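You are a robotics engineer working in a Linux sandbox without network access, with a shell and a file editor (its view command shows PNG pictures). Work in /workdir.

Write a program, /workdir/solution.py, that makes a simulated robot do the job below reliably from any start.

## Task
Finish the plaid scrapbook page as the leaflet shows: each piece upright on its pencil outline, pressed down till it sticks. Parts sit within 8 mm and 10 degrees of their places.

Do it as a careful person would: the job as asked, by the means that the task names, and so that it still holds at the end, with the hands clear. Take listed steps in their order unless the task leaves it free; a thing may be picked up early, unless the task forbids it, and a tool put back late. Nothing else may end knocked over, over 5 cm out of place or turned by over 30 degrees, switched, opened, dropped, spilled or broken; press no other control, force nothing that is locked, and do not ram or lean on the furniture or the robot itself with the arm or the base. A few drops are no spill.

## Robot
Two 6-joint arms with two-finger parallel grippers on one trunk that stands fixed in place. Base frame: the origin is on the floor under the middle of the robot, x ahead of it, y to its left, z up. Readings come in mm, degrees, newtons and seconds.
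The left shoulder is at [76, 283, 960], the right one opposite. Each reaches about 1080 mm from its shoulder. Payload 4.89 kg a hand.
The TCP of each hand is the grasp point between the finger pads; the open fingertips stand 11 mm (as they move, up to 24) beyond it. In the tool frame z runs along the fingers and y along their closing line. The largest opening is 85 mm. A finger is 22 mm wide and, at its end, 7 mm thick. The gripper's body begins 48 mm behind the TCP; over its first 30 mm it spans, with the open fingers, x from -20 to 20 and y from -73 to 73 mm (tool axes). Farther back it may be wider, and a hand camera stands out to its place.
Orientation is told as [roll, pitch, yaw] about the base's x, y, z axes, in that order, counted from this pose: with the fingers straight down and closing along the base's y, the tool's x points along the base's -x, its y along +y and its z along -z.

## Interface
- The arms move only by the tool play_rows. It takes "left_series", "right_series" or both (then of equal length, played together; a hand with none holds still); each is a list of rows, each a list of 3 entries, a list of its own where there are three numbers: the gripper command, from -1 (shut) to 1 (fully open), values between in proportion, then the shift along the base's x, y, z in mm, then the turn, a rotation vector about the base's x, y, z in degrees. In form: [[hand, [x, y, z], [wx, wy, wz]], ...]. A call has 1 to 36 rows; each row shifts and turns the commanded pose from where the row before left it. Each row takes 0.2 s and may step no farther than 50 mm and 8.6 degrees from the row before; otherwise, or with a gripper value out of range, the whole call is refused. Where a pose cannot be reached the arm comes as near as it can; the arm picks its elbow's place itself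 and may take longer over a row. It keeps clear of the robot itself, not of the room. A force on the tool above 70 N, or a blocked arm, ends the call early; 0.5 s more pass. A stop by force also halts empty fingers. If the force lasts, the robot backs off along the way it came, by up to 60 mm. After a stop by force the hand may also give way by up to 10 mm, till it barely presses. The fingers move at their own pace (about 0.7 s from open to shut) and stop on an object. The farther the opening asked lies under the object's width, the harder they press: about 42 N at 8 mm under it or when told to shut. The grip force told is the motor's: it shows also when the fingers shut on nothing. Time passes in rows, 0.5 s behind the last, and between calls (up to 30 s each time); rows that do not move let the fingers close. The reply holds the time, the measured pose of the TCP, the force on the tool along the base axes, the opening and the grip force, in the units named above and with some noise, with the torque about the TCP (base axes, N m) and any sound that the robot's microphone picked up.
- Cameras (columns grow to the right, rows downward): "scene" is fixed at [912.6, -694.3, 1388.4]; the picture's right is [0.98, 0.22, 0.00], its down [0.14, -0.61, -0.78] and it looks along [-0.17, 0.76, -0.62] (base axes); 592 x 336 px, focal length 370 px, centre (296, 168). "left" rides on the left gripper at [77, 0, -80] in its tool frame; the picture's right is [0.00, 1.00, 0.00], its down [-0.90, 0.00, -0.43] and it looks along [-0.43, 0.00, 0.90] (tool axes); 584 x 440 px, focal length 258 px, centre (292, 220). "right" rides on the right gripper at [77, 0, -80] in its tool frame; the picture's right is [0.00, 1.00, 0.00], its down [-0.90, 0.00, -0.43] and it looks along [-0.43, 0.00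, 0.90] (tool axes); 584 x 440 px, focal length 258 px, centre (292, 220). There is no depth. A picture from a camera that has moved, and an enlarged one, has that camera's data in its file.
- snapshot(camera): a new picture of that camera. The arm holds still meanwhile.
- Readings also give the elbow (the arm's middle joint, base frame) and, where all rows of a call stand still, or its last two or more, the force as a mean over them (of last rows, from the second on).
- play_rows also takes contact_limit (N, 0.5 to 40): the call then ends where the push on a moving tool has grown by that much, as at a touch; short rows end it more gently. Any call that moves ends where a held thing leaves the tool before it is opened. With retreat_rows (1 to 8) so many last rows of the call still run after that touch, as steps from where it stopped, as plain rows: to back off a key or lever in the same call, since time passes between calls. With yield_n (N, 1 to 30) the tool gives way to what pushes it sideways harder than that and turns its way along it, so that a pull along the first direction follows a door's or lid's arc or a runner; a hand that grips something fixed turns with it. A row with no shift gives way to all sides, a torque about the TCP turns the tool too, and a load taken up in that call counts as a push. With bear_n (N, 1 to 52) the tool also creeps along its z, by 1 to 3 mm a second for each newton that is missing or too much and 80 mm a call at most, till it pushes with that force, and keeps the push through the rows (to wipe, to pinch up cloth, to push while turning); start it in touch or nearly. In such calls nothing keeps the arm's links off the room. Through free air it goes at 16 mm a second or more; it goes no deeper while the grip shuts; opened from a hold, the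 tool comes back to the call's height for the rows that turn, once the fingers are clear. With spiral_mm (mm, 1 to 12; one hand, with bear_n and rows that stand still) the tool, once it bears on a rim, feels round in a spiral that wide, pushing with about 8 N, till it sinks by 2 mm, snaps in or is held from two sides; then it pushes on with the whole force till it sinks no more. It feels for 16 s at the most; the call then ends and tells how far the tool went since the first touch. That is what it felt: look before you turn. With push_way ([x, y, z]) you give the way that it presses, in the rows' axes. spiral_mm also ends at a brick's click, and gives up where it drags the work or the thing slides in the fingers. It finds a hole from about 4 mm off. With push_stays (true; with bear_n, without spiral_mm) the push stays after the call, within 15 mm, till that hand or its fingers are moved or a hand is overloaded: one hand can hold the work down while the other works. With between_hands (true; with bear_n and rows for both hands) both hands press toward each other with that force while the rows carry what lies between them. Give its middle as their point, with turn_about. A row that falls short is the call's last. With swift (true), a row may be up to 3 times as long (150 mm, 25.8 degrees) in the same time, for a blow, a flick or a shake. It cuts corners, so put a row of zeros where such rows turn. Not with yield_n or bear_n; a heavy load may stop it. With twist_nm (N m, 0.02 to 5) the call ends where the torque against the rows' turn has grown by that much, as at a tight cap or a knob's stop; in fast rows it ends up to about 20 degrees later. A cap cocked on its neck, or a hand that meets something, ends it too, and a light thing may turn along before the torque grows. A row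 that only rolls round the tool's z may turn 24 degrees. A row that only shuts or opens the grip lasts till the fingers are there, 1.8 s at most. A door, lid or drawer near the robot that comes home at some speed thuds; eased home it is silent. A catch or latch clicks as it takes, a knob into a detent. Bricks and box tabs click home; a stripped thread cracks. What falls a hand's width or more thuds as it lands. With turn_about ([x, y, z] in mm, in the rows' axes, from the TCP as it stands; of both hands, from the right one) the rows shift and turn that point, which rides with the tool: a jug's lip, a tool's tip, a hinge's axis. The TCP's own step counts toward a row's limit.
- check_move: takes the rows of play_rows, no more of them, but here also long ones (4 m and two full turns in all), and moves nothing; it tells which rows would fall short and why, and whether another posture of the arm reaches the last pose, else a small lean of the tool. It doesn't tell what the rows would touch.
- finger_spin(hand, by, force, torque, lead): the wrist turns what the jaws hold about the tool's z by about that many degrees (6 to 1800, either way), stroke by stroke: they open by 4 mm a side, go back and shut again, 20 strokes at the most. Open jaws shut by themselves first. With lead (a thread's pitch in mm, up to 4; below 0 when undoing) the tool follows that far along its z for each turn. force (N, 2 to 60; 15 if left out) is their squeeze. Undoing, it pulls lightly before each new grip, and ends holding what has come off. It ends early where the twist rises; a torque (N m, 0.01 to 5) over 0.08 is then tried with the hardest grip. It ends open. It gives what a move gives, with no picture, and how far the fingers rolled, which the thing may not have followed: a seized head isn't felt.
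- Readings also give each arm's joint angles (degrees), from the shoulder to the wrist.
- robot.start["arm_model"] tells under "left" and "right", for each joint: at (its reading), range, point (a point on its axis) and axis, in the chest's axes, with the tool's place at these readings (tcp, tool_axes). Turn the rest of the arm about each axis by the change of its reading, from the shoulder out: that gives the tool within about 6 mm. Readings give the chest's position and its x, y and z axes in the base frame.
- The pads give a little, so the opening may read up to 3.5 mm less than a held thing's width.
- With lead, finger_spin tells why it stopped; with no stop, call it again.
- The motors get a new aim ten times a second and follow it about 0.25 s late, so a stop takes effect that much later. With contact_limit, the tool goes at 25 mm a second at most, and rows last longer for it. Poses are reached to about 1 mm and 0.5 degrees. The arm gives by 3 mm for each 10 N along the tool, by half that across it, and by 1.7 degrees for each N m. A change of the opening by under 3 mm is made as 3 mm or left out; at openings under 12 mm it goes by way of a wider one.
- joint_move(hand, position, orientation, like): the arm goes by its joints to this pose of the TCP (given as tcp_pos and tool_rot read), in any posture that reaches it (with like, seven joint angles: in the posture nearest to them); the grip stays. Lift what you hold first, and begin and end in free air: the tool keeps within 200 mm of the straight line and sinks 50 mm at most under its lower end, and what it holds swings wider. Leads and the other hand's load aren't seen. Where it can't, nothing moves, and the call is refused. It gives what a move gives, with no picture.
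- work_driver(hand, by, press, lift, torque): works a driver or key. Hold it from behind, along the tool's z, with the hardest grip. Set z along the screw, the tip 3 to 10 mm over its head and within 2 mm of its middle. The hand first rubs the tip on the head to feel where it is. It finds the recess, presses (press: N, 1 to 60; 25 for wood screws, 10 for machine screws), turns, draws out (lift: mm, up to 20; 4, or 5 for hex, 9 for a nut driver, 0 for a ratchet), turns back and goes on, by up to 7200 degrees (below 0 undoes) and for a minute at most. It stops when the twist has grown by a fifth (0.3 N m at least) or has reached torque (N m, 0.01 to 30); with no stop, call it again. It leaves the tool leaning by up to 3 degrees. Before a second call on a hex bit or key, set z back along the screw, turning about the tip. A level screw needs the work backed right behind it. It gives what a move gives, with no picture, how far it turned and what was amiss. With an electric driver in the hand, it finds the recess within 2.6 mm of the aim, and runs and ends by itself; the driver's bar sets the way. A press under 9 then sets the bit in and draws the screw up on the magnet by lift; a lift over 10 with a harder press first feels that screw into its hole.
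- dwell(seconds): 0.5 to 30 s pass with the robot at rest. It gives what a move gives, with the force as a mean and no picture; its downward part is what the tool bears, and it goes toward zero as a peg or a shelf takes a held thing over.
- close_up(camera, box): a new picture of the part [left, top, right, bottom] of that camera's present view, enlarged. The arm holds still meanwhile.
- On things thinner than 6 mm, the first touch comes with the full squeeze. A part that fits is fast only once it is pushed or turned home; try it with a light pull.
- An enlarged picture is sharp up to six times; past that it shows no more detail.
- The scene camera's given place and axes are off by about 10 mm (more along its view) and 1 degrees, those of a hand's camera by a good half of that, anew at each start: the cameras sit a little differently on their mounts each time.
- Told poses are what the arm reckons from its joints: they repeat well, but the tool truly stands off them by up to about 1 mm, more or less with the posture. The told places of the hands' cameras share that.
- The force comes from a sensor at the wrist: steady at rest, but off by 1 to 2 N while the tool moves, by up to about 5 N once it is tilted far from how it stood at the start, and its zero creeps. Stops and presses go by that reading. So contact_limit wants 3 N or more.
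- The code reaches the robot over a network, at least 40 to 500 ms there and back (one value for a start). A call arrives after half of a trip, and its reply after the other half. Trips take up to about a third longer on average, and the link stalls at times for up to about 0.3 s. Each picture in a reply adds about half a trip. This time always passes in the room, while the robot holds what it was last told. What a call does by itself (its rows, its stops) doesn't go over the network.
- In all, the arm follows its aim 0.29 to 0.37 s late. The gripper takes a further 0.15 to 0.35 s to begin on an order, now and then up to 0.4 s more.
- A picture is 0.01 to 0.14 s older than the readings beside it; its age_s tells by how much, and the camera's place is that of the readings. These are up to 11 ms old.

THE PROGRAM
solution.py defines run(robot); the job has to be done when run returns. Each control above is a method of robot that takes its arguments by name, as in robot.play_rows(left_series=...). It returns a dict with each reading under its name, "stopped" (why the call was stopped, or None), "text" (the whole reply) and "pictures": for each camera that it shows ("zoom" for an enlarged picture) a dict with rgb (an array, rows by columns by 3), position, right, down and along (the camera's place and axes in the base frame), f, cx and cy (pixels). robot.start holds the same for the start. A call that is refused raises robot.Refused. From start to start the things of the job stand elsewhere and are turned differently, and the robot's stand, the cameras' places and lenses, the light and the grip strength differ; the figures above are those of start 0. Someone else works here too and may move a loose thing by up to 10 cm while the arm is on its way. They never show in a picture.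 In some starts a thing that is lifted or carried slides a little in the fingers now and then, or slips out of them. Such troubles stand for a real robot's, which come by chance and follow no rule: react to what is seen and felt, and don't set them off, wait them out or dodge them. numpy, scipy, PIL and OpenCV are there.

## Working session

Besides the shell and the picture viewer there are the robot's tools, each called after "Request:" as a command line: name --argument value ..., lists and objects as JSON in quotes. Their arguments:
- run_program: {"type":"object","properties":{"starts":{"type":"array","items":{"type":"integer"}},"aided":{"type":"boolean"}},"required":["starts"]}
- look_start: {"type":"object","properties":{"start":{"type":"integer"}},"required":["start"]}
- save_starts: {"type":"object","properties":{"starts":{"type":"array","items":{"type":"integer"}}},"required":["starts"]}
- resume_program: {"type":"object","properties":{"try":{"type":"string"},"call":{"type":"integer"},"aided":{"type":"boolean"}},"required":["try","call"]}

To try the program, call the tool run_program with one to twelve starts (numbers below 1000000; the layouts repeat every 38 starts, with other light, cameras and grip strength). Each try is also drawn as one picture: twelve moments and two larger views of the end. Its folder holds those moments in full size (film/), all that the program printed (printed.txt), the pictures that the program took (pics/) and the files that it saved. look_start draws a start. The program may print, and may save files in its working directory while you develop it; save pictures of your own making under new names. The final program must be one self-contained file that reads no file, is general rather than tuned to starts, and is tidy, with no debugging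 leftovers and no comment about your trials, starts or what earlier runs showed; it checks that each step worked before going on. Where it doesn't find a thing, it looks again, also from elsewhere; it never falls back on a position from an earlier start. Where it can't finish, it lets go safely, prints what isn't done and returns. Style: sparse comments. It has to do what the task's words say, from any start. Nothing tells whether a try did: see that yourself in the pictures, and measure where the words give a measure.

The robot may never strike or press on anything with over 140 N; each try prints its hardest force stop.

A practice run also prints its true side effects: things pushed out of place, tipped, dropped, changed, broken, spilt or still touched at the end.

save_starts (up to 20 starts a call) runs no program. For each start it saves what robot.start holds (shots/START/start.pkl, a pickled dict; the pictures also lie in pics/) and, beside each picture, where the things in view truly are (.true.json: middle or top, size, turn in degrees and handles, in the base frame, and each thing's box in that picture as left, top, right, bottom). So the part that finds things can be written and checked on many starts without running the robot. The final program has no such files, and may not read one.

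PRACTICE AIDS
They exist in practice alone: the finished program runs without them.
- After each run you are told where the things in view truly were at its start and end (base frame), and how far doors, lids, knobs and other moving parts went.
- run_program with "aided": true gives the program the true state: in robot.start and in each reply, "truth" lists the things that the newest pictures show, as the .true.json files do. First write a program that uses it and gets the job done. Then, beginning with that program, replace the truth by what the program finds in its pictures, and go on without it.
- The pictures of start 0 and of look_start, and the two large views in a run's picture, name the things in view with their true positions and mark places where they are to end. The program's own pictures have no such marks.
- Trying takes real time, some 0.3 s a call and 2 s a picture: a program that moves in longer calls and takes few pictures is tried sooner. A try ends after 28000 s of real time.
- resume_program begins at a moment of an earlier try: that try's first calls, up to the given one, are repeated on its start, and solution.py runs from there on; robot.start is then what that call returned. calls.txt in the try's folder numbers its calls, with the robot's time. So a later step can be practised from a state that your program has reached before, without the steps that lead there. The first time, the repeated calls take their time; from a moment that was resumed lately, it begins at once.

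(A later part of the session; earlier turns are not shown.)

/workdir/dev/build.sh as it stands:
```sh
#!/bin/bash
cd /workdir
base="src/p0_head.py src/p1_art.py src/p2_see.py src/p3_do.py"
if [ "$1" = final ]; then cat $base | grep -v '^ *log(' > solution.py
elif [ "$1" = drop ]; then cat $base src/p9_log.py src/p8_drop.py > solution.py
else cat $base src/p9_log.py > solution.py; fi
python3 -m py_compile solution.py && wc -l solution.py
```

```bash
cd /workdir; cat src/p3_do.py
```

```text
def attitude(roll, tilt, yaw):
    return Rotation.from_euler("xyz", [roll, tilt, yaw], degrees=True).as_matrix() * [-1, 1, -1]


def tip_drop(gap, roll, tilt):
    """How far the lowest corner of a fingertip lies below the TCP."""
    return abs(attitude(roll, tilt, 0)[2]) @ [9.7, gap / 2 + 5, tip_length(gap)]


def pinch(piece, grasp, above=0):
    """The stance that pinches a piece, or one that far above it."""
    turn = frame(piece) * Rotation.from_euler("ZX", [grasp.closing + 90 + grasp.flip, grasp.askew], degrees=True)
    back = (tip_length(grasp.width) - 10) * np.sin(np.radians(grasp.tilt))
    height = tip_drop(grasp.width, 0, grasp.tilt) - grasp.depth + above
    place = on_face(piece, np.array(grasp[:2])) + turn.apply([back, 0, height])
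    return np.r_[place, (turn * Rotation.from_euler("y", grasp.tilt, degrees=True)).as_euler("xyz", degrees=True)]


def variants(piece, x, y, closing, width, flip, tilt):
    """A grasp, shallower ones, and ones more upright than a leaning piece, each with its risk."""
    slope = np.dot(piece.lean, spin(piece.pose[2] + closing + 90 + flip)[:, 0])
    for askew, bite in product((0, -slope / 2, -slope) if abs(slope) > 3 else (0,), BITES):
        cos, sin = abs(spin(askew)[0])
        grasp = Grasp(x, y, closing, width * cos + THICKNESS * sin, flip, tilt, bite + width / 2 * sin, askew)
        yield abs(askew) + (30 if askew else 70) * (BITES[0] - bite), grasp


def upright(xy, z, yaw):
    return np.r_[xy, z, 0, 0, yaw]


def behind_camera(camera, tilt, yaw):
    return np.r_[camera - attitude(0, tilt, yaw) @ CAMERA, 0, tilt, yaw]


def drawn_back(stance, by):
    return stance - np.r_[attitude(*stance[3:])[:, 2] * by, 0, 0, 0]


def at_height(stance, z):
    return np.r_[stance[:2], z, stance[3:]]


def finger_room(stance, width, obstacles):
    """The free space beside the closed fingers; less than none if they would stand on something."""
    sides = np.outer([-1, 1], [width / 2 + 2, width / 2 + 7]).ravel()
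    tip = tip_length(width)
    fingers = [*product((-9.7, -5, 0, 5, 9.7), sides, [tip]), *product((-11, 11), sides, (tip - 2, tip - 6, tip - 11))]
    points = stance[:3] + fingers @ attitude(*stance[3:]).T
    return min([clearance(points[points[:, 2] < top + .5, :2], polygon) for polygon, top in obstacles] + [20])


def cheapest_way(places, tolls):
    """The corners of the cheapest way from the first place to the second, by short hops between places."""
    lengths = cdist(places, places)
    costs = np.where(lengths < 28, lengths * (tolls + tolls[:, None]), 0)
    following = dijkstra(costs, indices=1, return_predecessors=True)[1]
    way = [0]
    while following[way[-1]] >= 0:
        way.append(following[way[-1]])
    return cv2.approxPolyDP(np.float32(places[way]), 5, False)[1:-1, 0]


class Hand:
    def __init__(self, robot, name):
        self.robot, self.name, self.side = robot, name, 1 if name == "left" else -1
        self.mount, self.floor, self.opening, self.page_pattern = np.zeros(6), 750, 85, None
        self.shoulder = np.array([60, 420 * self.side, 960])
        self.read(robot.start)

    def read(self, reply):
        self.tcp, self.angles, self.force, self.gap, self.squeeze = (
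            np.array(reply[f"{self.name}_{key}"], float)
            for key in ("tcp_pos", "tool_rot", "wrist_force", "finger_gap", "grip_force"))

    @property
    def stance(self):
        return np.r_[self.tcp - [0, 0, self.floor], self.angles]

    @property
    def tips(self):
        return self.stance[2] - tip_drop(self.gap, *self.angles[:2])

    @property
    def holds(self):
        return self.opening > 0 and self.gap > self.opening + 1.5 and self.squeeze > 2

    def heading(self, xy):
        x, y = xy - self.shoulder[:2]
        return np.degrees(np.arctan2(y, x) + self.side * 134 / np.hypot(x, y))

    def posture(self, stance):
        """Reach to spare, angle of the last joint, and the place of the forearm's end."""
        tool = attitude(*stance[3:])
        wrist = stance[:3] + [0, 0, self.floor] - 242.2 * tool[:, 2]
        across = np.r_[spin(self.heading(wrist[:2]))[:, 1], 0]
        link = np.cross(tool[:, 2], across)
        link /= np.linalg.norm(link)
        end = wrist - 100 * link + 134 * self.side * across
        roll = np.degrees(np.arctan2(tool[:, 1] @ link, -tool[:, 0] @ link))
        return 817 - np.linalg.norm(end - self.shoulder), roll, end - [0, 0, self.floor]

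    def within_reach(self, stance, spare):
        for _ in range(100):
            if self.posture(stance)[0] >= spare:
                break
            stance = stance - np.r_[4 * spin(self.heading(stance[:2]))[:, 0], 0, 0, 0, 0]
        return stance

    def play(self, rows, **options):
        command = float(np.clip(self.opening / 42.5 - 1, -1, 1))
        series = [[command, row[:3].tolist(), row[3:].tolist()] for row in rows]
        reply = self.robot.play_rows(**{self.name + "_series": series}, **options)
        self.read(reply)
        log("STOP", reply["stopped"]) if reply["stopped"] and "as much as was asked" not in reply["stopped"] else 0
        return reply["stopped"]

    def route(self, stances, steps):
        """The way through the stances, in steps, as straight as the reach allows."""
        corners = np.array([self.stance, *stances])
        for corner in corners:
            ahead = self.heading(corner[:2])
            corner[5] = ahead + wrap(corner[5] - ahead)
        path = [corners[0]]
        for goal, step in zip(corners[1:], np.broadcast_to(steps, len(stances))):
            change = goal - path[-1]
            count = max(np.linalg.norm(change[:3]) / step, np.linalg.norm(change[3:]) / 8, 1)
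            between = np.linspace(path[-1], goal, int(np.ceil(count)) + 1)[1:-1]
            path += [self.within_reach(stance, 2) for stance in between] + [goal]
        return path

    def travel(self, stances, steps, rest=0, **options):
        """Go through the stances; tells why it was stopped, if it was."""
        path = self.route(stances, steps)
        path = np.array(path + path[-1:] * rest)
        turns = Rotation.from_euler("xyz", path[:, 3:], degrees=True)
        shifts, turns = np.diff(path[:, :3], axis=0), (turns[1:] * turns[:-1].inv()).as_rotvec(degrees=True)
        parts = 1 + np.int32(np.maximum(np.linalg.norm(shifts, axis=1) / 49, np.linalg.norm(turns, axis=1) / 8.5))
        rows = np.repeat(np.c_[shifts, turns] / parts[:, None], parts, 0)
        for first in range(0, len(rows), 36):
            stopped = self.play(rows[first:first + 36], **options)
            if stopped:
                return stopped

    def move(self, *stances, steps=45, rest=1):
        held = self.holds
        for _ in range(2):
            stopped = self.travel(stances, steps, rest)
            if held and not self.holds:
                raise Trouble("it slipped out of the fingers")
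            miss = self.stance - stances[-1]
            if np.linalg.norm(miss[:3]) < 3.5 and abs(wrap(miss[3:])).max() < 2:
                return
            log("MISS", miss, self.posture(self.stance)[:2], self.posture(stances[-1])[:2], self.force)
            if np.linalg.norm(self.force) > 8 or "force" in (stopped or ""):
                break
            stances, steps = stances[-1:], np.min(steps)
        raise Trouble(f"the {self.name} hand didn't get where it was sent")

    def lower(self, z, step=1.3):
        """Go down to a height; tells whether something was touched first."""
        return bool(self.travel([at_height(self.stance, z)], step, contact_limit=3))

    def rise(self, z=65):
        if self.stance[2] < z - 5:
            self.travel([at_height(self.stance, z)], 15)

    def set_fingers(self, opening):
        self.opening = opening
        self.play(np.zeros((2, 6)))

    def look(self):
        picture = self.robot.snapshot(camera=self.name)["pictures"][self.name]
        log("look", keep(self, picture))
        return View(picture, self.tcp, attitude(*self.angles), self.gap, self.mount, self.floor)

    def look_from(self, camera, yaw, tilt=0):
        """A picture from a place, or from as near to it as the arm gets."""
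        ahead = self.heading(camera[:2])
        stance = behind_camera(camera, tilt, ahead + np.clip(wrap(yaw - ahead), -160, 160))
        if not self.holds:
            self.opening = 85
        self.move(self.within_reach(stance, 15), rest=2)
        return self.look()

    def let_go(self):
        """Set down whatever is held, and rise."""
        if self.holds:
            self.lower(tip_drop(self.gap, *self.angles[:2]) - 10, 2)
            self.set_fingers(self.gap + 5)
        self.rise()

    def park(self):
        self.rise()
        self.travel([upright([400, 330 * self.side], 1100 - self.floor, 0)], 45)


class Job:
    def __init__(self, robot):
        self.left, self.right = self.hands = Hand(robot, "left"), Hand(robot, "right")
        self.hand, self.page, self.misses = self.left, None, 0
        self.loose, self.homes, self.stuck, self.loosened = [], [], [], set()

    def use(self, hand):
        if hand is not self.hand:
            self.hand.park()
            self.hand = hand
        return hand

    def target(self, slot):
        return Piece(slot[0], compose(self.page, slot[1:]), ON_PAGE)

    def laid(self):
        return [self.target(slot) for slot in self.stuck]

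    def sits(self, slot, piece, mm, degrees):
        x, y, turn = relative(self.target(slot).pose, piece.pose)
        return np.hypot(x, y) < mm and abs(wrap(turn, symmetry(piece.kind))) < degrees

    def at_home(self, piece):
        return piece.top == ON_BLOCK and any(apart(piece, home) < 6 for home in self.homes)

    def obstacles(self, but):
        """All that lies on the table, as (polygon, height), but for one piece."""
        pieces = [on_face(piece, outline(piece.kind)) for piece in self.loose + self.laid() if piece is not but]
        page = box(-HALF_PAGE, -HALF_PAGE, HALF_PAGE, HALF_PAGE)
        return ([(corners[:, :2], corners[:, 2].max()) for corners in pieces]
                + [(block_under(home), ON_BLOCK - THICKNESS) for home in self.homes]
                + [(placed(self.page, page), 0), (placed(self.page, 10 * page), MAT)])

    def over_page(self, x, y, z, turn, tilt=0):
        camera = compose(self.page, [x, y, turn])
        return self.hand.look_from(np.r_[camera[:2], z], camera[2], tilt)

    def set_up(self):
        """Find the page and fit both hands' cameras to it, looking from elsewhere if need be."""
        for x, y, yaw in (600, -40, 0), (600, -250, 0), (560, 120, 0), (450, -100, 45), (640, -150, -60):
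            try:
                hand = self.use(self.right)
                view = hand.look_from(np.array([x, y, 1280 - hand.floor]), yaw)
                page, z = spot_page(view)
                self.page, floor, _ = fit_page([view], page, hand.floor + z, hand.mount, (30, .01, .01), (12, 5))
                for hand in self.right, self.left:
                    hand.floor = floor
                    self.calibrate(self.use(hand))
                return
            except Trouble as trouble:
                print("looking for the page:", trouble)
        raise Trouble("the page wasn't found")

    def calibrate(self, hand):
        self.page[2] = wrap(self.page[2] + 45, 90) - 45
        views = [self.over_page(*place) for place in (
            (0, 0, 300, 0, 20), (0, 70, 250, -90), (-100, -100, 150, -90), (-100, -110, 150, 90),
            (90, -60, 240, 90), (-90, 40, 240, 90), (20, 0, 340, 180))]
        page, hand.floor, mount = fit_page(views, self.page, hand.floor, np.zeros(6), (30, 8, 1), (20, 6, 2.5))
        self.page = upright_page(views, page)
        hand.floor += self.feel_page(hand)
        self.page, _, hand.mount = fit_page(views, self.page, hand.floor, mount, (.01, 8, 1), (2.5,))
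        hand.page_pattern = page_pattern(views, self.page, 1.5)

    def feel_page(self, hand):
        hand.opening = 0
        for x, y in (0, 0), (0, -70), (-60, 30):
            above = upright(placed(self.page, np.array([x, y])), 70, hand.angles[2])
            hand.move(above, at_height(above, tip_length(0) + 9), steps=(45, 15))
            touched = hand.lower(tip_length(0) - 6)
            height = hand.tips
            hand.rise()
            if touched and abs(height) < 3.5:
                return height
        raise Trouble("the page wasn't felt where it was seen")

    def overview(self):
        """A picture of the whole page. Its pose is found afresh by its edges and checked by its plaid."""
        hand = self.hand
        for x, y, z in (0, -20, 320), (0, -90, 430), (-60, 20, 380):
            view = self.over_page(x, y, z, 90, 15)
            spotted, _ = spot_page(view, [0])
            spotted[2] = self.page[2] + wrap(spotted[2] - self.page[2], 90)
            for guess in self.page, spotted:
                with suppress(Trouble):
                    page = fit_page([view], guess, hand.floor, hand.mount, (.01, .01, .01), (10, 3))[0]
                    if hand.page_pattern.score(view, Piece("page", page, 0)) > FAINT_MATCH:
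                        self.page = page
                        return view
        raise Trouble("the page wasn't found")

    def track_page(self, view, piece, leeway):
        """Follow the loose page by its plaid. That repeats, so only a small shift can be trusted."""
        for other in self.laid() + [piece]:
            view.hide(footprint(other), other.top)
        page = self.hand.page_pattern.fit([view], Piece("page", self.page, 0))
        log("page", page.score, relative(self.page, page.pose))
        followed = page.score > FAIR_MATCH and abs(relative(self.page, page.pose)).max() < leeway
        if followed:
            self.page = page.pose
        return followed

    def missing(self):
        return COUNTS - Counter(piece.kind for piece in self.loose + self.laid())

    def beneath(self, piece):
        """The known pieces that the middle of this one lies over."""
        return [other for other in self.loose + self.laid() if clearance([piece.pose[:2]], footprint(other)) < 0]

    def sightings(self, x, y, z, grounds):
        """What looks like a missing piece, likeliest first, as each hand sees its side of the table."""
        found = []
        for hand in sorted(self.hands, key=lambda hand: hand is not self.hand):
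            view = self.over_page(-self.use(hand).side * x, y, z, 90)
            for kind, on_mat in product(self.missing(), grounds):
                middle = Piece(kind, compose(self.page, [-hand.side * x, 0, 0]), ON_BLOCK)
                found += matches(middle, view, (280, 240), 180, on_mat, 2.5, 3 + 2 * COUNTS[kind])
        return sorted(found, key=lambda piece: .2 * bool(self.beneath(piece)) - piece.score)

    def survey(self):
        """Find the pieces on the blocks where they wait."""
        for piece in self.sightings(*LOOKOUTS[0], grounds=(True,)):
            if piece.score > GOOD_MATCH and self.missing()[piece.kind] and not self.beneath(piece):
< truncated lines 323-346 >
..."""
        hand, height = self.hand, 165
        ahead = hand.heading(piece.pose[:2])
        for back, turn in product(range(0, 200, 25), (0, 60, -60, 110, -110, 150, -150)):
            offset, yaw = spin(ahead) @ [x - back, y], ahead + turn
            camera = np.r_[piece.pose[:2] + offset, height]
            tilt = 15 + np.degrees(np.arctan2(offset @ spin(yaw)[:, 0], height))
            if self.spare_reach(hand, behind_camera(camera, tilt, yaw)) > 15:
                return hand.look_from(camera, yaw, tilt)
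        raise Trouble("it lies out of reach")

    def measure(self, piece):
        """How a piece lies that may have fallen: flat, leaning or on top of another."""
        self.use(self.left if piece.pose[1] > self.page[1] else self.right)
        piece = piece_in_space(piece, [self.look_at(piece, x, y) for x, y in ((0, 70), (-80, 0), (0, -70))])
        log("measured", piece.kind, piece.score, piece.pose, piece.top, piece.lean)
        if piece.score < GOOD_MATCH or any(abs(piece.top - other.top) < 2.5 for other in self.beneath(piece)):
            raise Trouble("it is something else")
        level = min((ON_MAT, ON_PAGE, ON_BLOCK, ON_BLOCK + THICKNESS), key=lambda top: abs(top - piece.top))
        if np.hypot(*piece.lean) < 4 and abs(level - piece.top) < 1.8:
            return piece._replace(top=level, lean=(0, 0))
        lowest = on_face(piece, outline(piece.kind))[:, 2].min() - THICKNESS * frame(piece).as_matrix()[2, 2]
        return piece._replace(top=piece.top + max(0, MAT - lowest))

    def find_again(self, kind):
        self.overview()
        self.loose = [piece for piece in self.loose if piece.kind != kind]
        self.search()

    def spare_reach(self, hand, stance):
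        """Reach to spare, or less than none if the wrist can't turn so or comes near the leaflet."""
        spare, roll, forearm = hand.posture(stance)
        camera = stance[:3] + attitude(*stance[3:]) @ CAMERA
        behind = max(relative(self.page, point)[1] + size - .55 * point[2]
                     for point, size in ((forearm, 65), (camera, 35)))
        return spare if abs(roll) < 170 and behind < 215 and camera[2] > 55 else -1

    def grasps(self, piece, target):
        """The ways to pinch a piece, each with its awkwardness and the room here and at the outline."""
        obstacles = self.obstacles(piece)
        here, there = ([(polygon, top) for polygon, top in obstacles if clearance([place.pose[:2]], polygon) < 90]
                       for place in (piece, target))
        for (rank, grip), flip, tilt in product(enumerate(GRIPS[piece.kind]), (0, 180), (0, 15, 25, 35, 45)):
            for risk, grasp in sorted(variants(piece, *grip, flip, tilt)):
                room = finger_room(pinch(piece, grasp), grasp.width, here)
                if room > 0:
                    tight = finger_room(pinch(target, grasp), grasp.width, there) < 4.5
                    yield grasp, risk + 6 * rank + tilt + 30 * max(0, 4 - room) + 20 * tight, room, tight
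                if room > 3:
                    break

    def plan(self, slot, tried):
        """The easiest way to bring a fitting piece to its outline; the hand tilts to reach far."""
        target, plans = self.target(slot), []
        for piece in (piece for piece in self.loose if piece.kind == target.kind):
            for (grasp, awkward, room, tight), hand in product(self.grasps(piece, target), self.hands):
                pick, lay = pinch(piece, grasp), pinch(target, grasp)
                stances = pick, drawn_back(pick, 38), at_height(lay, 70), upright(target.pose[:2], 65, lay[5])
                spare = min(self.spare_reach(hand, stance) for stance in stances)
                if spare > 5:
                    cost = (awkward + max(0, 25 - spare) + abs(hand.posture(pick)[1]) / 30
                            + max(0, -hand.side * pick[1]) / 12 + 6 * (hand is not self.hand)
                            + 25 * tried.count(grasp[:3]) + 12 * tried.count((hand, grasp.flip))
                            + 1000 * self.at_home(piece))
                    plans.append(Plan(cost, hand, piece, grasp, grasp.width + 2 * np.clip(room - 2, 2, 8), tight))
        return min(plans, key=lambda plan: plan.cost, default=None)

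    def note(self, old, new):
        self.loose = [new if piece is old else piece for piece in self.loose]
        return new

    def approach(self, plan):
        """Hover over a piece and take a close look at it."""
        hand = self.use(plan.hand)
        hand.rise(45)
        hand.opening = plan.opening
        hover = drawn_back(pinch(plan.piece, plan.grasp, max(0, ON_BLOCK - plan.piece.top)), 40)
        hand.move(hover, rest=2)
        seen = best_match(plan.piece, hand.look(), 12, 15, grounds=(True, False))
        log(seen.kind, hand.name, tuple(plan.grasp), plan.opening, "seen", seen.score, relative(self.page, seen.pose), relative(plan.piece.pose, seen.pose))
        if (abs(relative(plan.piece.pose, seen.pose)) > 6).any():
            raise Trouble("it has been moved")
        return plan._replace(piece=self.note(plan.piece, seen))

    def pick(self, plan):
        """Pinch a piece by its edges, a little deeper if the fingers have just missed."""
        hand, piece, grasp = plan.hand, plan.piece, plan.grasp
        stance = pinch(piece, grasp, -.5 * min(self.misses, 2))
        hand.move(pinch(piece, grasp, grasp.depth + 6), steps=10)
        for _ in range(2):
            touched = hand.travel([stance], 2, contact_limit=3)
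            short = hand.stance[2] - stance[2]
            if touched or short < .5:
                break
        if touched and short > 1.5:
            raise Trouble("a finger met something")
        hand.set_fingers(grasp.width - 5)
        log("grip", hand.gap, hand.squeeze, "low", stance[2] - hand.stance[2], hand.force, _)
        if not hand.holds or abs(hand.gap - grasp.width) > 3.5:
            self.misses += 1
            hand.set_fingers(plan.opening)
            raise Trouble("the fingers missed it")
        self.misses = 0

    def peel(self, plan):
        """Tip a piece off what it may have stuck to, toward the middle of the page."""
        piece, grasp = plan.piece, plan.grasp
        downhill = spin(piece.pose[2] + grasp.closing)[:, 0]
        downhill *= np.copysign(1, downhill @ (self.page - piece.pose)[:2])
        lift = 1 + (grasp.width / 2 + 7) * np.sin(np.radians(PEEL))
        tipped = piece._replace(top=piece.top + lift, lean=piece.lean + PEEL * spin(90) @ downhill)
        plan.hand.move(pinch(tipped, grasp), steps=2)

    def way_round(self, piece, target, goal):
        """Stances that take a piece round the others rather than over them, where there is room."""
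        ends = np.array([relative(self.page, end.pose)[:2] for end in (piece, target)])
        places = grid(np.ptp(ends[:, 0]) / 2 + 70, 125, 12).reshape(-1, 2) + [ends[:, 0].mean(), 0]
        places = np.vstack([ends, places])

        def stance(place):
            return goal + np.r_[placed(self.page, place) - target.pose[:2], 0, 0, 0, 0]

        tolls = np.array([1. if self.spare_reach(self.hand, stance(place)) > 5 else 1000 for place in places])
        others = [(other, 2) for other in self.loose if other is not piece] + [(other, 1) for other in self.laid()]
        for other, weight in others:
            corners = (footprint(other) - self.page[:2]) @ spin(self.page[2])
            gaps = np.maximum(corners.min(0) - places, places - corners.max(0)) - outline(piece.kind).max(0)
            tolls += weight * np.clip(10 - gaps.max(1), 0, 10)
        return [stance(place) for place in cheapest_way(places, tolls)]

    def carry(self, goal, way=()):
        hand = self.hand
        level = max(hand.stance[2] + 14, tip_drop(hand.gap, *goal[3:5]) + CARRY)
        aloft = [at_height(stance, level) for stance in (hand.stance, *way, goal)]
        hand.move(*aloft, goal, steps=[5] + [30] * (len(way) + 1) + [7], rest=2)

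    def line_up(self, slot, plan, way):
        """Carry the piece until a look shows it just over its outline."""
        hand, grasp, leeway = plan.hand, plan.grasp, 3
        seat = pinch(self.target(slot), grasp)
        in_hand = relative(self.target(slot).pose, seat[[0, 1, 5]])

        def aim(tips):
            x, y, yaw = compose(self.target(slot).pose, in_hand)
            return np.r_[x, y, tip_drop(grasp.width, *seat[3:5]) + tips, seat[3:5], yaw]

        for _ in range(4):
            self.carry(aim(HOVER), way)
            view, way = hand.look(), ()
            expected = self.target(slot)._replace(top=ON_PAGE + hand.stance[2] - seat[2])
            held = best_match(expected, view, 15, 30, WEAK_MATCH)
            in_hand = relative(held.pose, hand.stance[[0, 1, 5]])
            if not self.track_page(view, held, leeway):
                hand.rise()
                self.overview()
                leeway = 8
            elif self.sits(slot, held, 6, 6):
                log("held", held.score, relative(self.target(slot).pose, held.pose))
                return hand.move(aim(ON_PAGE + 1.3))
            log("again", held.score, relative(self.target(slot).pose, held.pose))
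        raise Trouble("it couldn't be lined up")

    def lay(self, slot, plan):
        """Take a piece to its outline and set it down; tells how it lies then."""
        hand, piece, target = plan.hand, plan.piece, self.target(slot)
        fallen = not self.at_home(piece)
        way = [] if fallen else self.way_round(piece, target, pinch(target, plan.grasp))
        self.pick(plan)
        source = hand.stance
        try:
            if fallen:
                self.loosened |= {slot for slot in self.stuck if may_touch(piece, self.target(slot))}
                self.peel(plan)
            self.line_up(slot, plan, way)
        except Trouble:
            if hand.holds:
                self.carry(at_height(source, source[2] + 5))
            raise
        # With no room beside the outline, the fingertips stay above the neighbours.
        if not plan.tight:
            hand.lower(hand.stance[2] - HOVER, 1.5)
        log("down", hand.tips, hand.force, plan.tight)
        hand.set_fingers(hand.gap + 4)
        hand.move(*(at_height(hand.stance, hand.stance[2] + up) for up in (6, 35)), steps=(3, 15), rest=2)
        view = hand.look()
        lying = best_match(self.target(slot), view, 15, 30)
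        if not self.track_page(view, lying, 8):
            raise Trouble("the page has moved")
        log("lying", lying.score, relative(self.target(slot).pose, lying.pose))
        if not self.sits(slot, lying, 5, 6):
            raise Trouble("it lies off its outline")
        return self.note(piece, lying)

    def press(self, piece):
        """Press with the shut fingers, giving way sideways so as not to push the page along."""
        hand = self.hand
        hand.set_fingers(0)
        above = upright(piece.pose[:2], hand.stance[2], hand.angles[2])
        hand.move(above, at_height(above, tip_length(0) + ON_PAGE + 2), steps=(30, 9))
        for _ in range(2):
            hand.play(np.zeros((6, 6)), bear_n=PRESS_FORCE, yield_n=1)
            log("press", hand.force, hand.tips)
            if hand.force[2] > .75 * PRESS_FORCE and abs(hand.tips - ON_PAGE) < 2:
                return hand.rise()
        raise Trouble("it wasn't pressed flat")

    def attach(self, slot):
        """Get a piece onto its outline and press it down; tells whether that went without a hitch."""
        tried = []
        for attempt in range(ATTEMPTS):
            try:
                if attempt:
                    self.find_again(slot[0])
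                plan = self.plan(slot, tried)
                if plan is None:
                    raise Trouble("it wasn't found where a hand can take it")
                tried += [plan.grasp[:3], (plan.hand, plan.grasp.flip)]
                plan = self.approach(plan)
                piece = plan.piece
                if not (self.sits(slot, piece, 3, 4) and piece.top == ON_PAGE):
                    piece = self.lay(slot, plan)
                self.press(piece)
                self.loose = [other for other in self.loose if other is not piece]
                self.stuck.append(slot)
                return attempt == 0
            except Trouble as trouble:
                print(f"{slot[0]}: {trouble}")
                log("TROUBLE", slot[0], trouble)
                self.hand.let_go()
        raise Trouble(f"the {slot[0]} couldn't be put in place")

    def review(self):
        """Look at the page and strike off the pieces that don't sit on their outlines."""
        doubtful = list(self.stuck)
        view = self.overview()
        for place in (), (-70, 0, 220, 90, 15), (70, 0, 220, 90, 15):
            if doubtful and place:
                view = self.over_page(*place)
            for slot in list(doubtful):
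                found = matches(self.target(slot), view, (10, 10), 15, False, 1.5, 2)
                log("review", slot[0], [(round(p.score, 2), relative(self.target(slot).pose, p.pose)) for p in found[:1]])
                if any(piece.score > FAIR_MATCH and self.sits(slot, piece, 6.5, 8) for piece in found):
                    doubtful.remove(slot)
        self.stuck = [slot for slot in self.stuck if slot not in doubtful]

    def press_again(self):
        """Press the pieces that a fallen one may have pulled loose as it was lifted."""
        for slot in [slot for slot in self.stuck if slot in self.loosened]:
            try:
                self.press(self.target(slot))
            except Trouble as trouble:
                print(f"{slot[0]}: {trouble}")
                self.stuck.remove(slot)
                self.hand.rise()
        self.loosened.clear()

    def next_slot(self):
        """Of the first unfinished step, the piece hardest to reach, while the fingers have most room."""
        for step in STEPS:
            plans = {slot: self.plan(slot, []) for slot in step if slot not in self.stuck}
            if plans:
                return max(plans, key=lambda slot: plans[slot].grasp.tilt if plans[slot] else 0)

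    def make_page(self):
        self.set_up()
        self.survey()
        for _ in range(len(SLOTS) + 5):
            smooth = self.attach(self.next_slot())
            if not smooth or self.loosened or len(self.stuck) == len(SLOTS):
                self.review()
                self.press_again()
            if len(self.stuck) == len(SLOTS):
                return


def run(robot):
    job = Job(robot)
    try:
        job.make_page()
    except (Trouble, robot.Refused) as trouble:
        print("stopping:", trouble)
    try:
        job.hand.let_go()
        job.hand.park()
    except robot.Refused as trouble:
        print("the hand couldn't be drawn back:", trouble)
    missing = [slot[0] for slot in SLOTS if slot not in job.stuck]
    print("Not done: " + ", ".join(missing) if missing else "All pieces are pressed down on their outlines.")
```

```bash
cd /workdir; dev/build.sh final; cp solution.py dev/sol_v8.py; awk 'length>120' solution.py; grep -n 'log(\|open(\|truth' solution.py; python3 -m pyflakes solution.py 2>/dev/null; cat dev/check.py
```

```text
1139 solution.py
244:    return np.log(np.float32(rgb) + BLACK) @ MIX.T
250:    return np.minimum(model @ UNMIX.T + gain, np.log(255 + BLACK)) @ MIX.T
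import sys; sys.path.insert(0,'/workdir/dev')
from ld import *
order=[4,3,2,5,6,7,0,1,8,12,11,10,9,13,14,15]
S=np.array([SLOTS[i][1:] for i in order],float)
for line in sys.stdin:
    s,bx,by,*t=map(float,line.split()); t=np.reshape(t,(16,3))*[1,1,-1]; p=page_of(bx,by)
    e=np.array([relative(compose(p,a),b) for a,b in zip(S,t)])
    q=least_squares(lambda q:(placed(q,S[:,:2])-t[:,:2]).ravel(),p).x
    f=np.array([relative(compose(q,a),b) for a,b in zip(S,t)])
    print(int(s),'vs page at start: worst %.1f mm %.1f deg'%(np.hypot(*e[:,:2].T).max(),abs(e[:,2]).max()),'| vs page shifted by',relative(p,q).round(1),'worst %.1f mm'%np.hypot(*f[:,:2].T).max())
```

Request:
run_program --starts '[300,306]'

```text
start 300: the program ran to its end; ended at 734 s after 346 calls; force stops 0; side effects: none; picture: runs/059_start300/film.png
truly, at the start (base frame, mm): chipboard bauble middle [566.0, 219.0, 755.0], turned -45.0 degrees; striped ornament middle [492.0, 145.0, 755.0], turned -45.0 degrees; chipboard bell middle [417.0, 71.0, 755.0], turned -45.0 degrees; chipboard bow middle [611.0, 166.0, 755.0], turned -45.0 degrees; chipboard bow middle [541.0, 95.0, 755.0], turned -45.0 degrees; chipboard bow middle [470.0, 25.0, 755.0], turned -45.0 degrees; matted snapshot middle [474.0, 269.0, 755.0], turned -45.0 degrees; matted snapshot middle [371.0, 166.0, 755.0], turned -45.0 degrees; title banner middle [972.0, -180.0, 755.0], turned -45.0 degrees; letter j tile middle [933.0, -269.0, 755.0], turned -45.0 degrees; letter u tile middle [841.0, -177.0, 755.0], turned -45.0 degrees; letter l tile middle [979.0, -315.0, 755.0], turned -45.0 degrees; letter y tile middle [887.0, -223.0, 755.0], turned -45.0 degrees; date tag middle [788.0, -272.0,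 755.0], turned -45.0 degrees; snowflake disc middle [856.0, -339.0, 755.0], turned -45.0 degrees; snowflake disc middle [904.0, -388.0, 755.0], turned -45.0 degrees
truly, at the end (base frame, mm): chipboard bauble middle [706.0, -56.0, 750.0], turned -45.0 degrees; striped ornament middle [696.0, -136.0, 750.0], turned -45.0 degrees; chipboard bell middle [773.0, -128.0, 750.0], turned -45.0 degrees; chipboard bow middle [742.0, -20.0, 750.0], turned -46.0 degrees; chipboard bow middle [734.0, -100.0, 750.0], turned -46.0 degrees; chipboard bow middle [806.0, -95.0, 750.0], turned -45.0 degrees; matted snapshot middle [667.0, 96.0, 750.0], turned -40.0 degrees; matted snapshot middle [711.0, 40.0, 750.0], turned -49.0 degrees; title banner middle [636.0, 14.0, 750.0], turned -45.0 degrees; letter j tile middle [566.0, 18.0, 750.0], turned -45.0 degrees; letter u tile middle [591.0, -7.0, 750.0], turned -46.0 degrees; letter l tile middle [618.0, -33.0, 750.0], turned -45.0 degrees; letter y tile middle [643.0, -59.0, 750.0], turned -45.0 degrees; date tag middle [548.0, -60.0, 750.0], turned -42.0 degrees; snowflake disc middle [612.0, -136.0, 750.0], turned -45.0 degrees; snowflake disc middle [687.0, -211.0, 750.0], turned -45.0 degrees
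disc: it slipped out of the fingers
All pieces are pressed down on their outlines.

start 306: the program ran to its end; ended at 592 s after 306 calls; force stops 0; side effects: none; picture: runs/059_start306/film.png
truly, at the start (base frame, mm): chipboard bauble middle [566.0, 360.0, 755.0], turned -45.0 degrees; striped ornament middle [492.0, 286.0, 755.0], turned -45.0 degrees; chipboard bell middle [417.0, 212.0, 755.0], turned -45.0 degrees; chipboard bow middle [611.0, 307.0, 755.0], turned -45.0 degrees; chipboard bow middle [541.0, 237.0, 755.0], turned -45.0 degrees; chipboard bow middle [470.0, 166.0, 755.0], turned -45.0 degrees; matted snapshot middle [474.0, 410.0, 755.0], turned -45.0 degrees; matted snapshot middle [371.0, 308.0, 755.0], turned -45.0 degrees; title banner middle [972.0, -39.0, 755.0], turned -45.0 degrees; letter j tile middle [933.0, -127.0, 755.0], turned -45.0 degrees; letter u tile middle [841.0, -35.0, 755.0], turned -45.0 degrees; letter l tile middle [979.0, -173.0, 755.0], turned -45.0 degrees; letter y tile middle [887.0, -81.0, 755.0], turned -45.0 degrees; date tag middle [788.0, -131.0, 755.0], turned -45.0 degrees; snowflake disc middle [856.0, -198.0, 755.0], turned -45.0 degrees; snowflake disc middle [904.0, -246.0, 755.0], turned -45.0 degrees
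truly, at the end (base frame, mm): chipboard bauble middle [705.0, 86.0, 750.0], turned -45.0 degrees; striped ornament middle [696.0, 6.0, 750.0], turned -45.0 degrees; chipboard bell middle [772.0, 14.0, 750.0], turned -45.0 degrees; chipboard bow middle [741.0, 121.0, 750.0], turned -45.0 degrees; chipboard bow middle [733.0, 42.0, 750.0], turned -45.0 degrees; chipboard bow middle [805.0, 47.0, 750.0], turned -45.0 degrees; matted snapshot middle [667.0, 238.0, 750.0], turned -40.0 degrees; matted snapshot middle [710.0, 182.0, 750.0], turned -49.0 degrees; title banner middle [636.0, 155.0, 750.0], turned -45.0 degrees; letter j tile middle [564.0, 161.0, 750.0], turned -45.0 degrees; letter u tile middle [590.0, 135.0, 751.0], turned -44.0 degrees; letter l tile middle [616.0, 107.0, 750.0], turned -45.0 degrees; letter y tile middle [643.0, 82.0, 750.0], turned -44.0 degrees; date tag middle [547.0, 83.0, 750.0], turned -42.0 degrees; snowflake disc middle [611.0, 6.0, 750.0], turned -45.0 degrees; snowflake disc middle [686.0, -70.0, 751.0], turned -45.0 degrees
All pieces are pressed down on their outlines.
```

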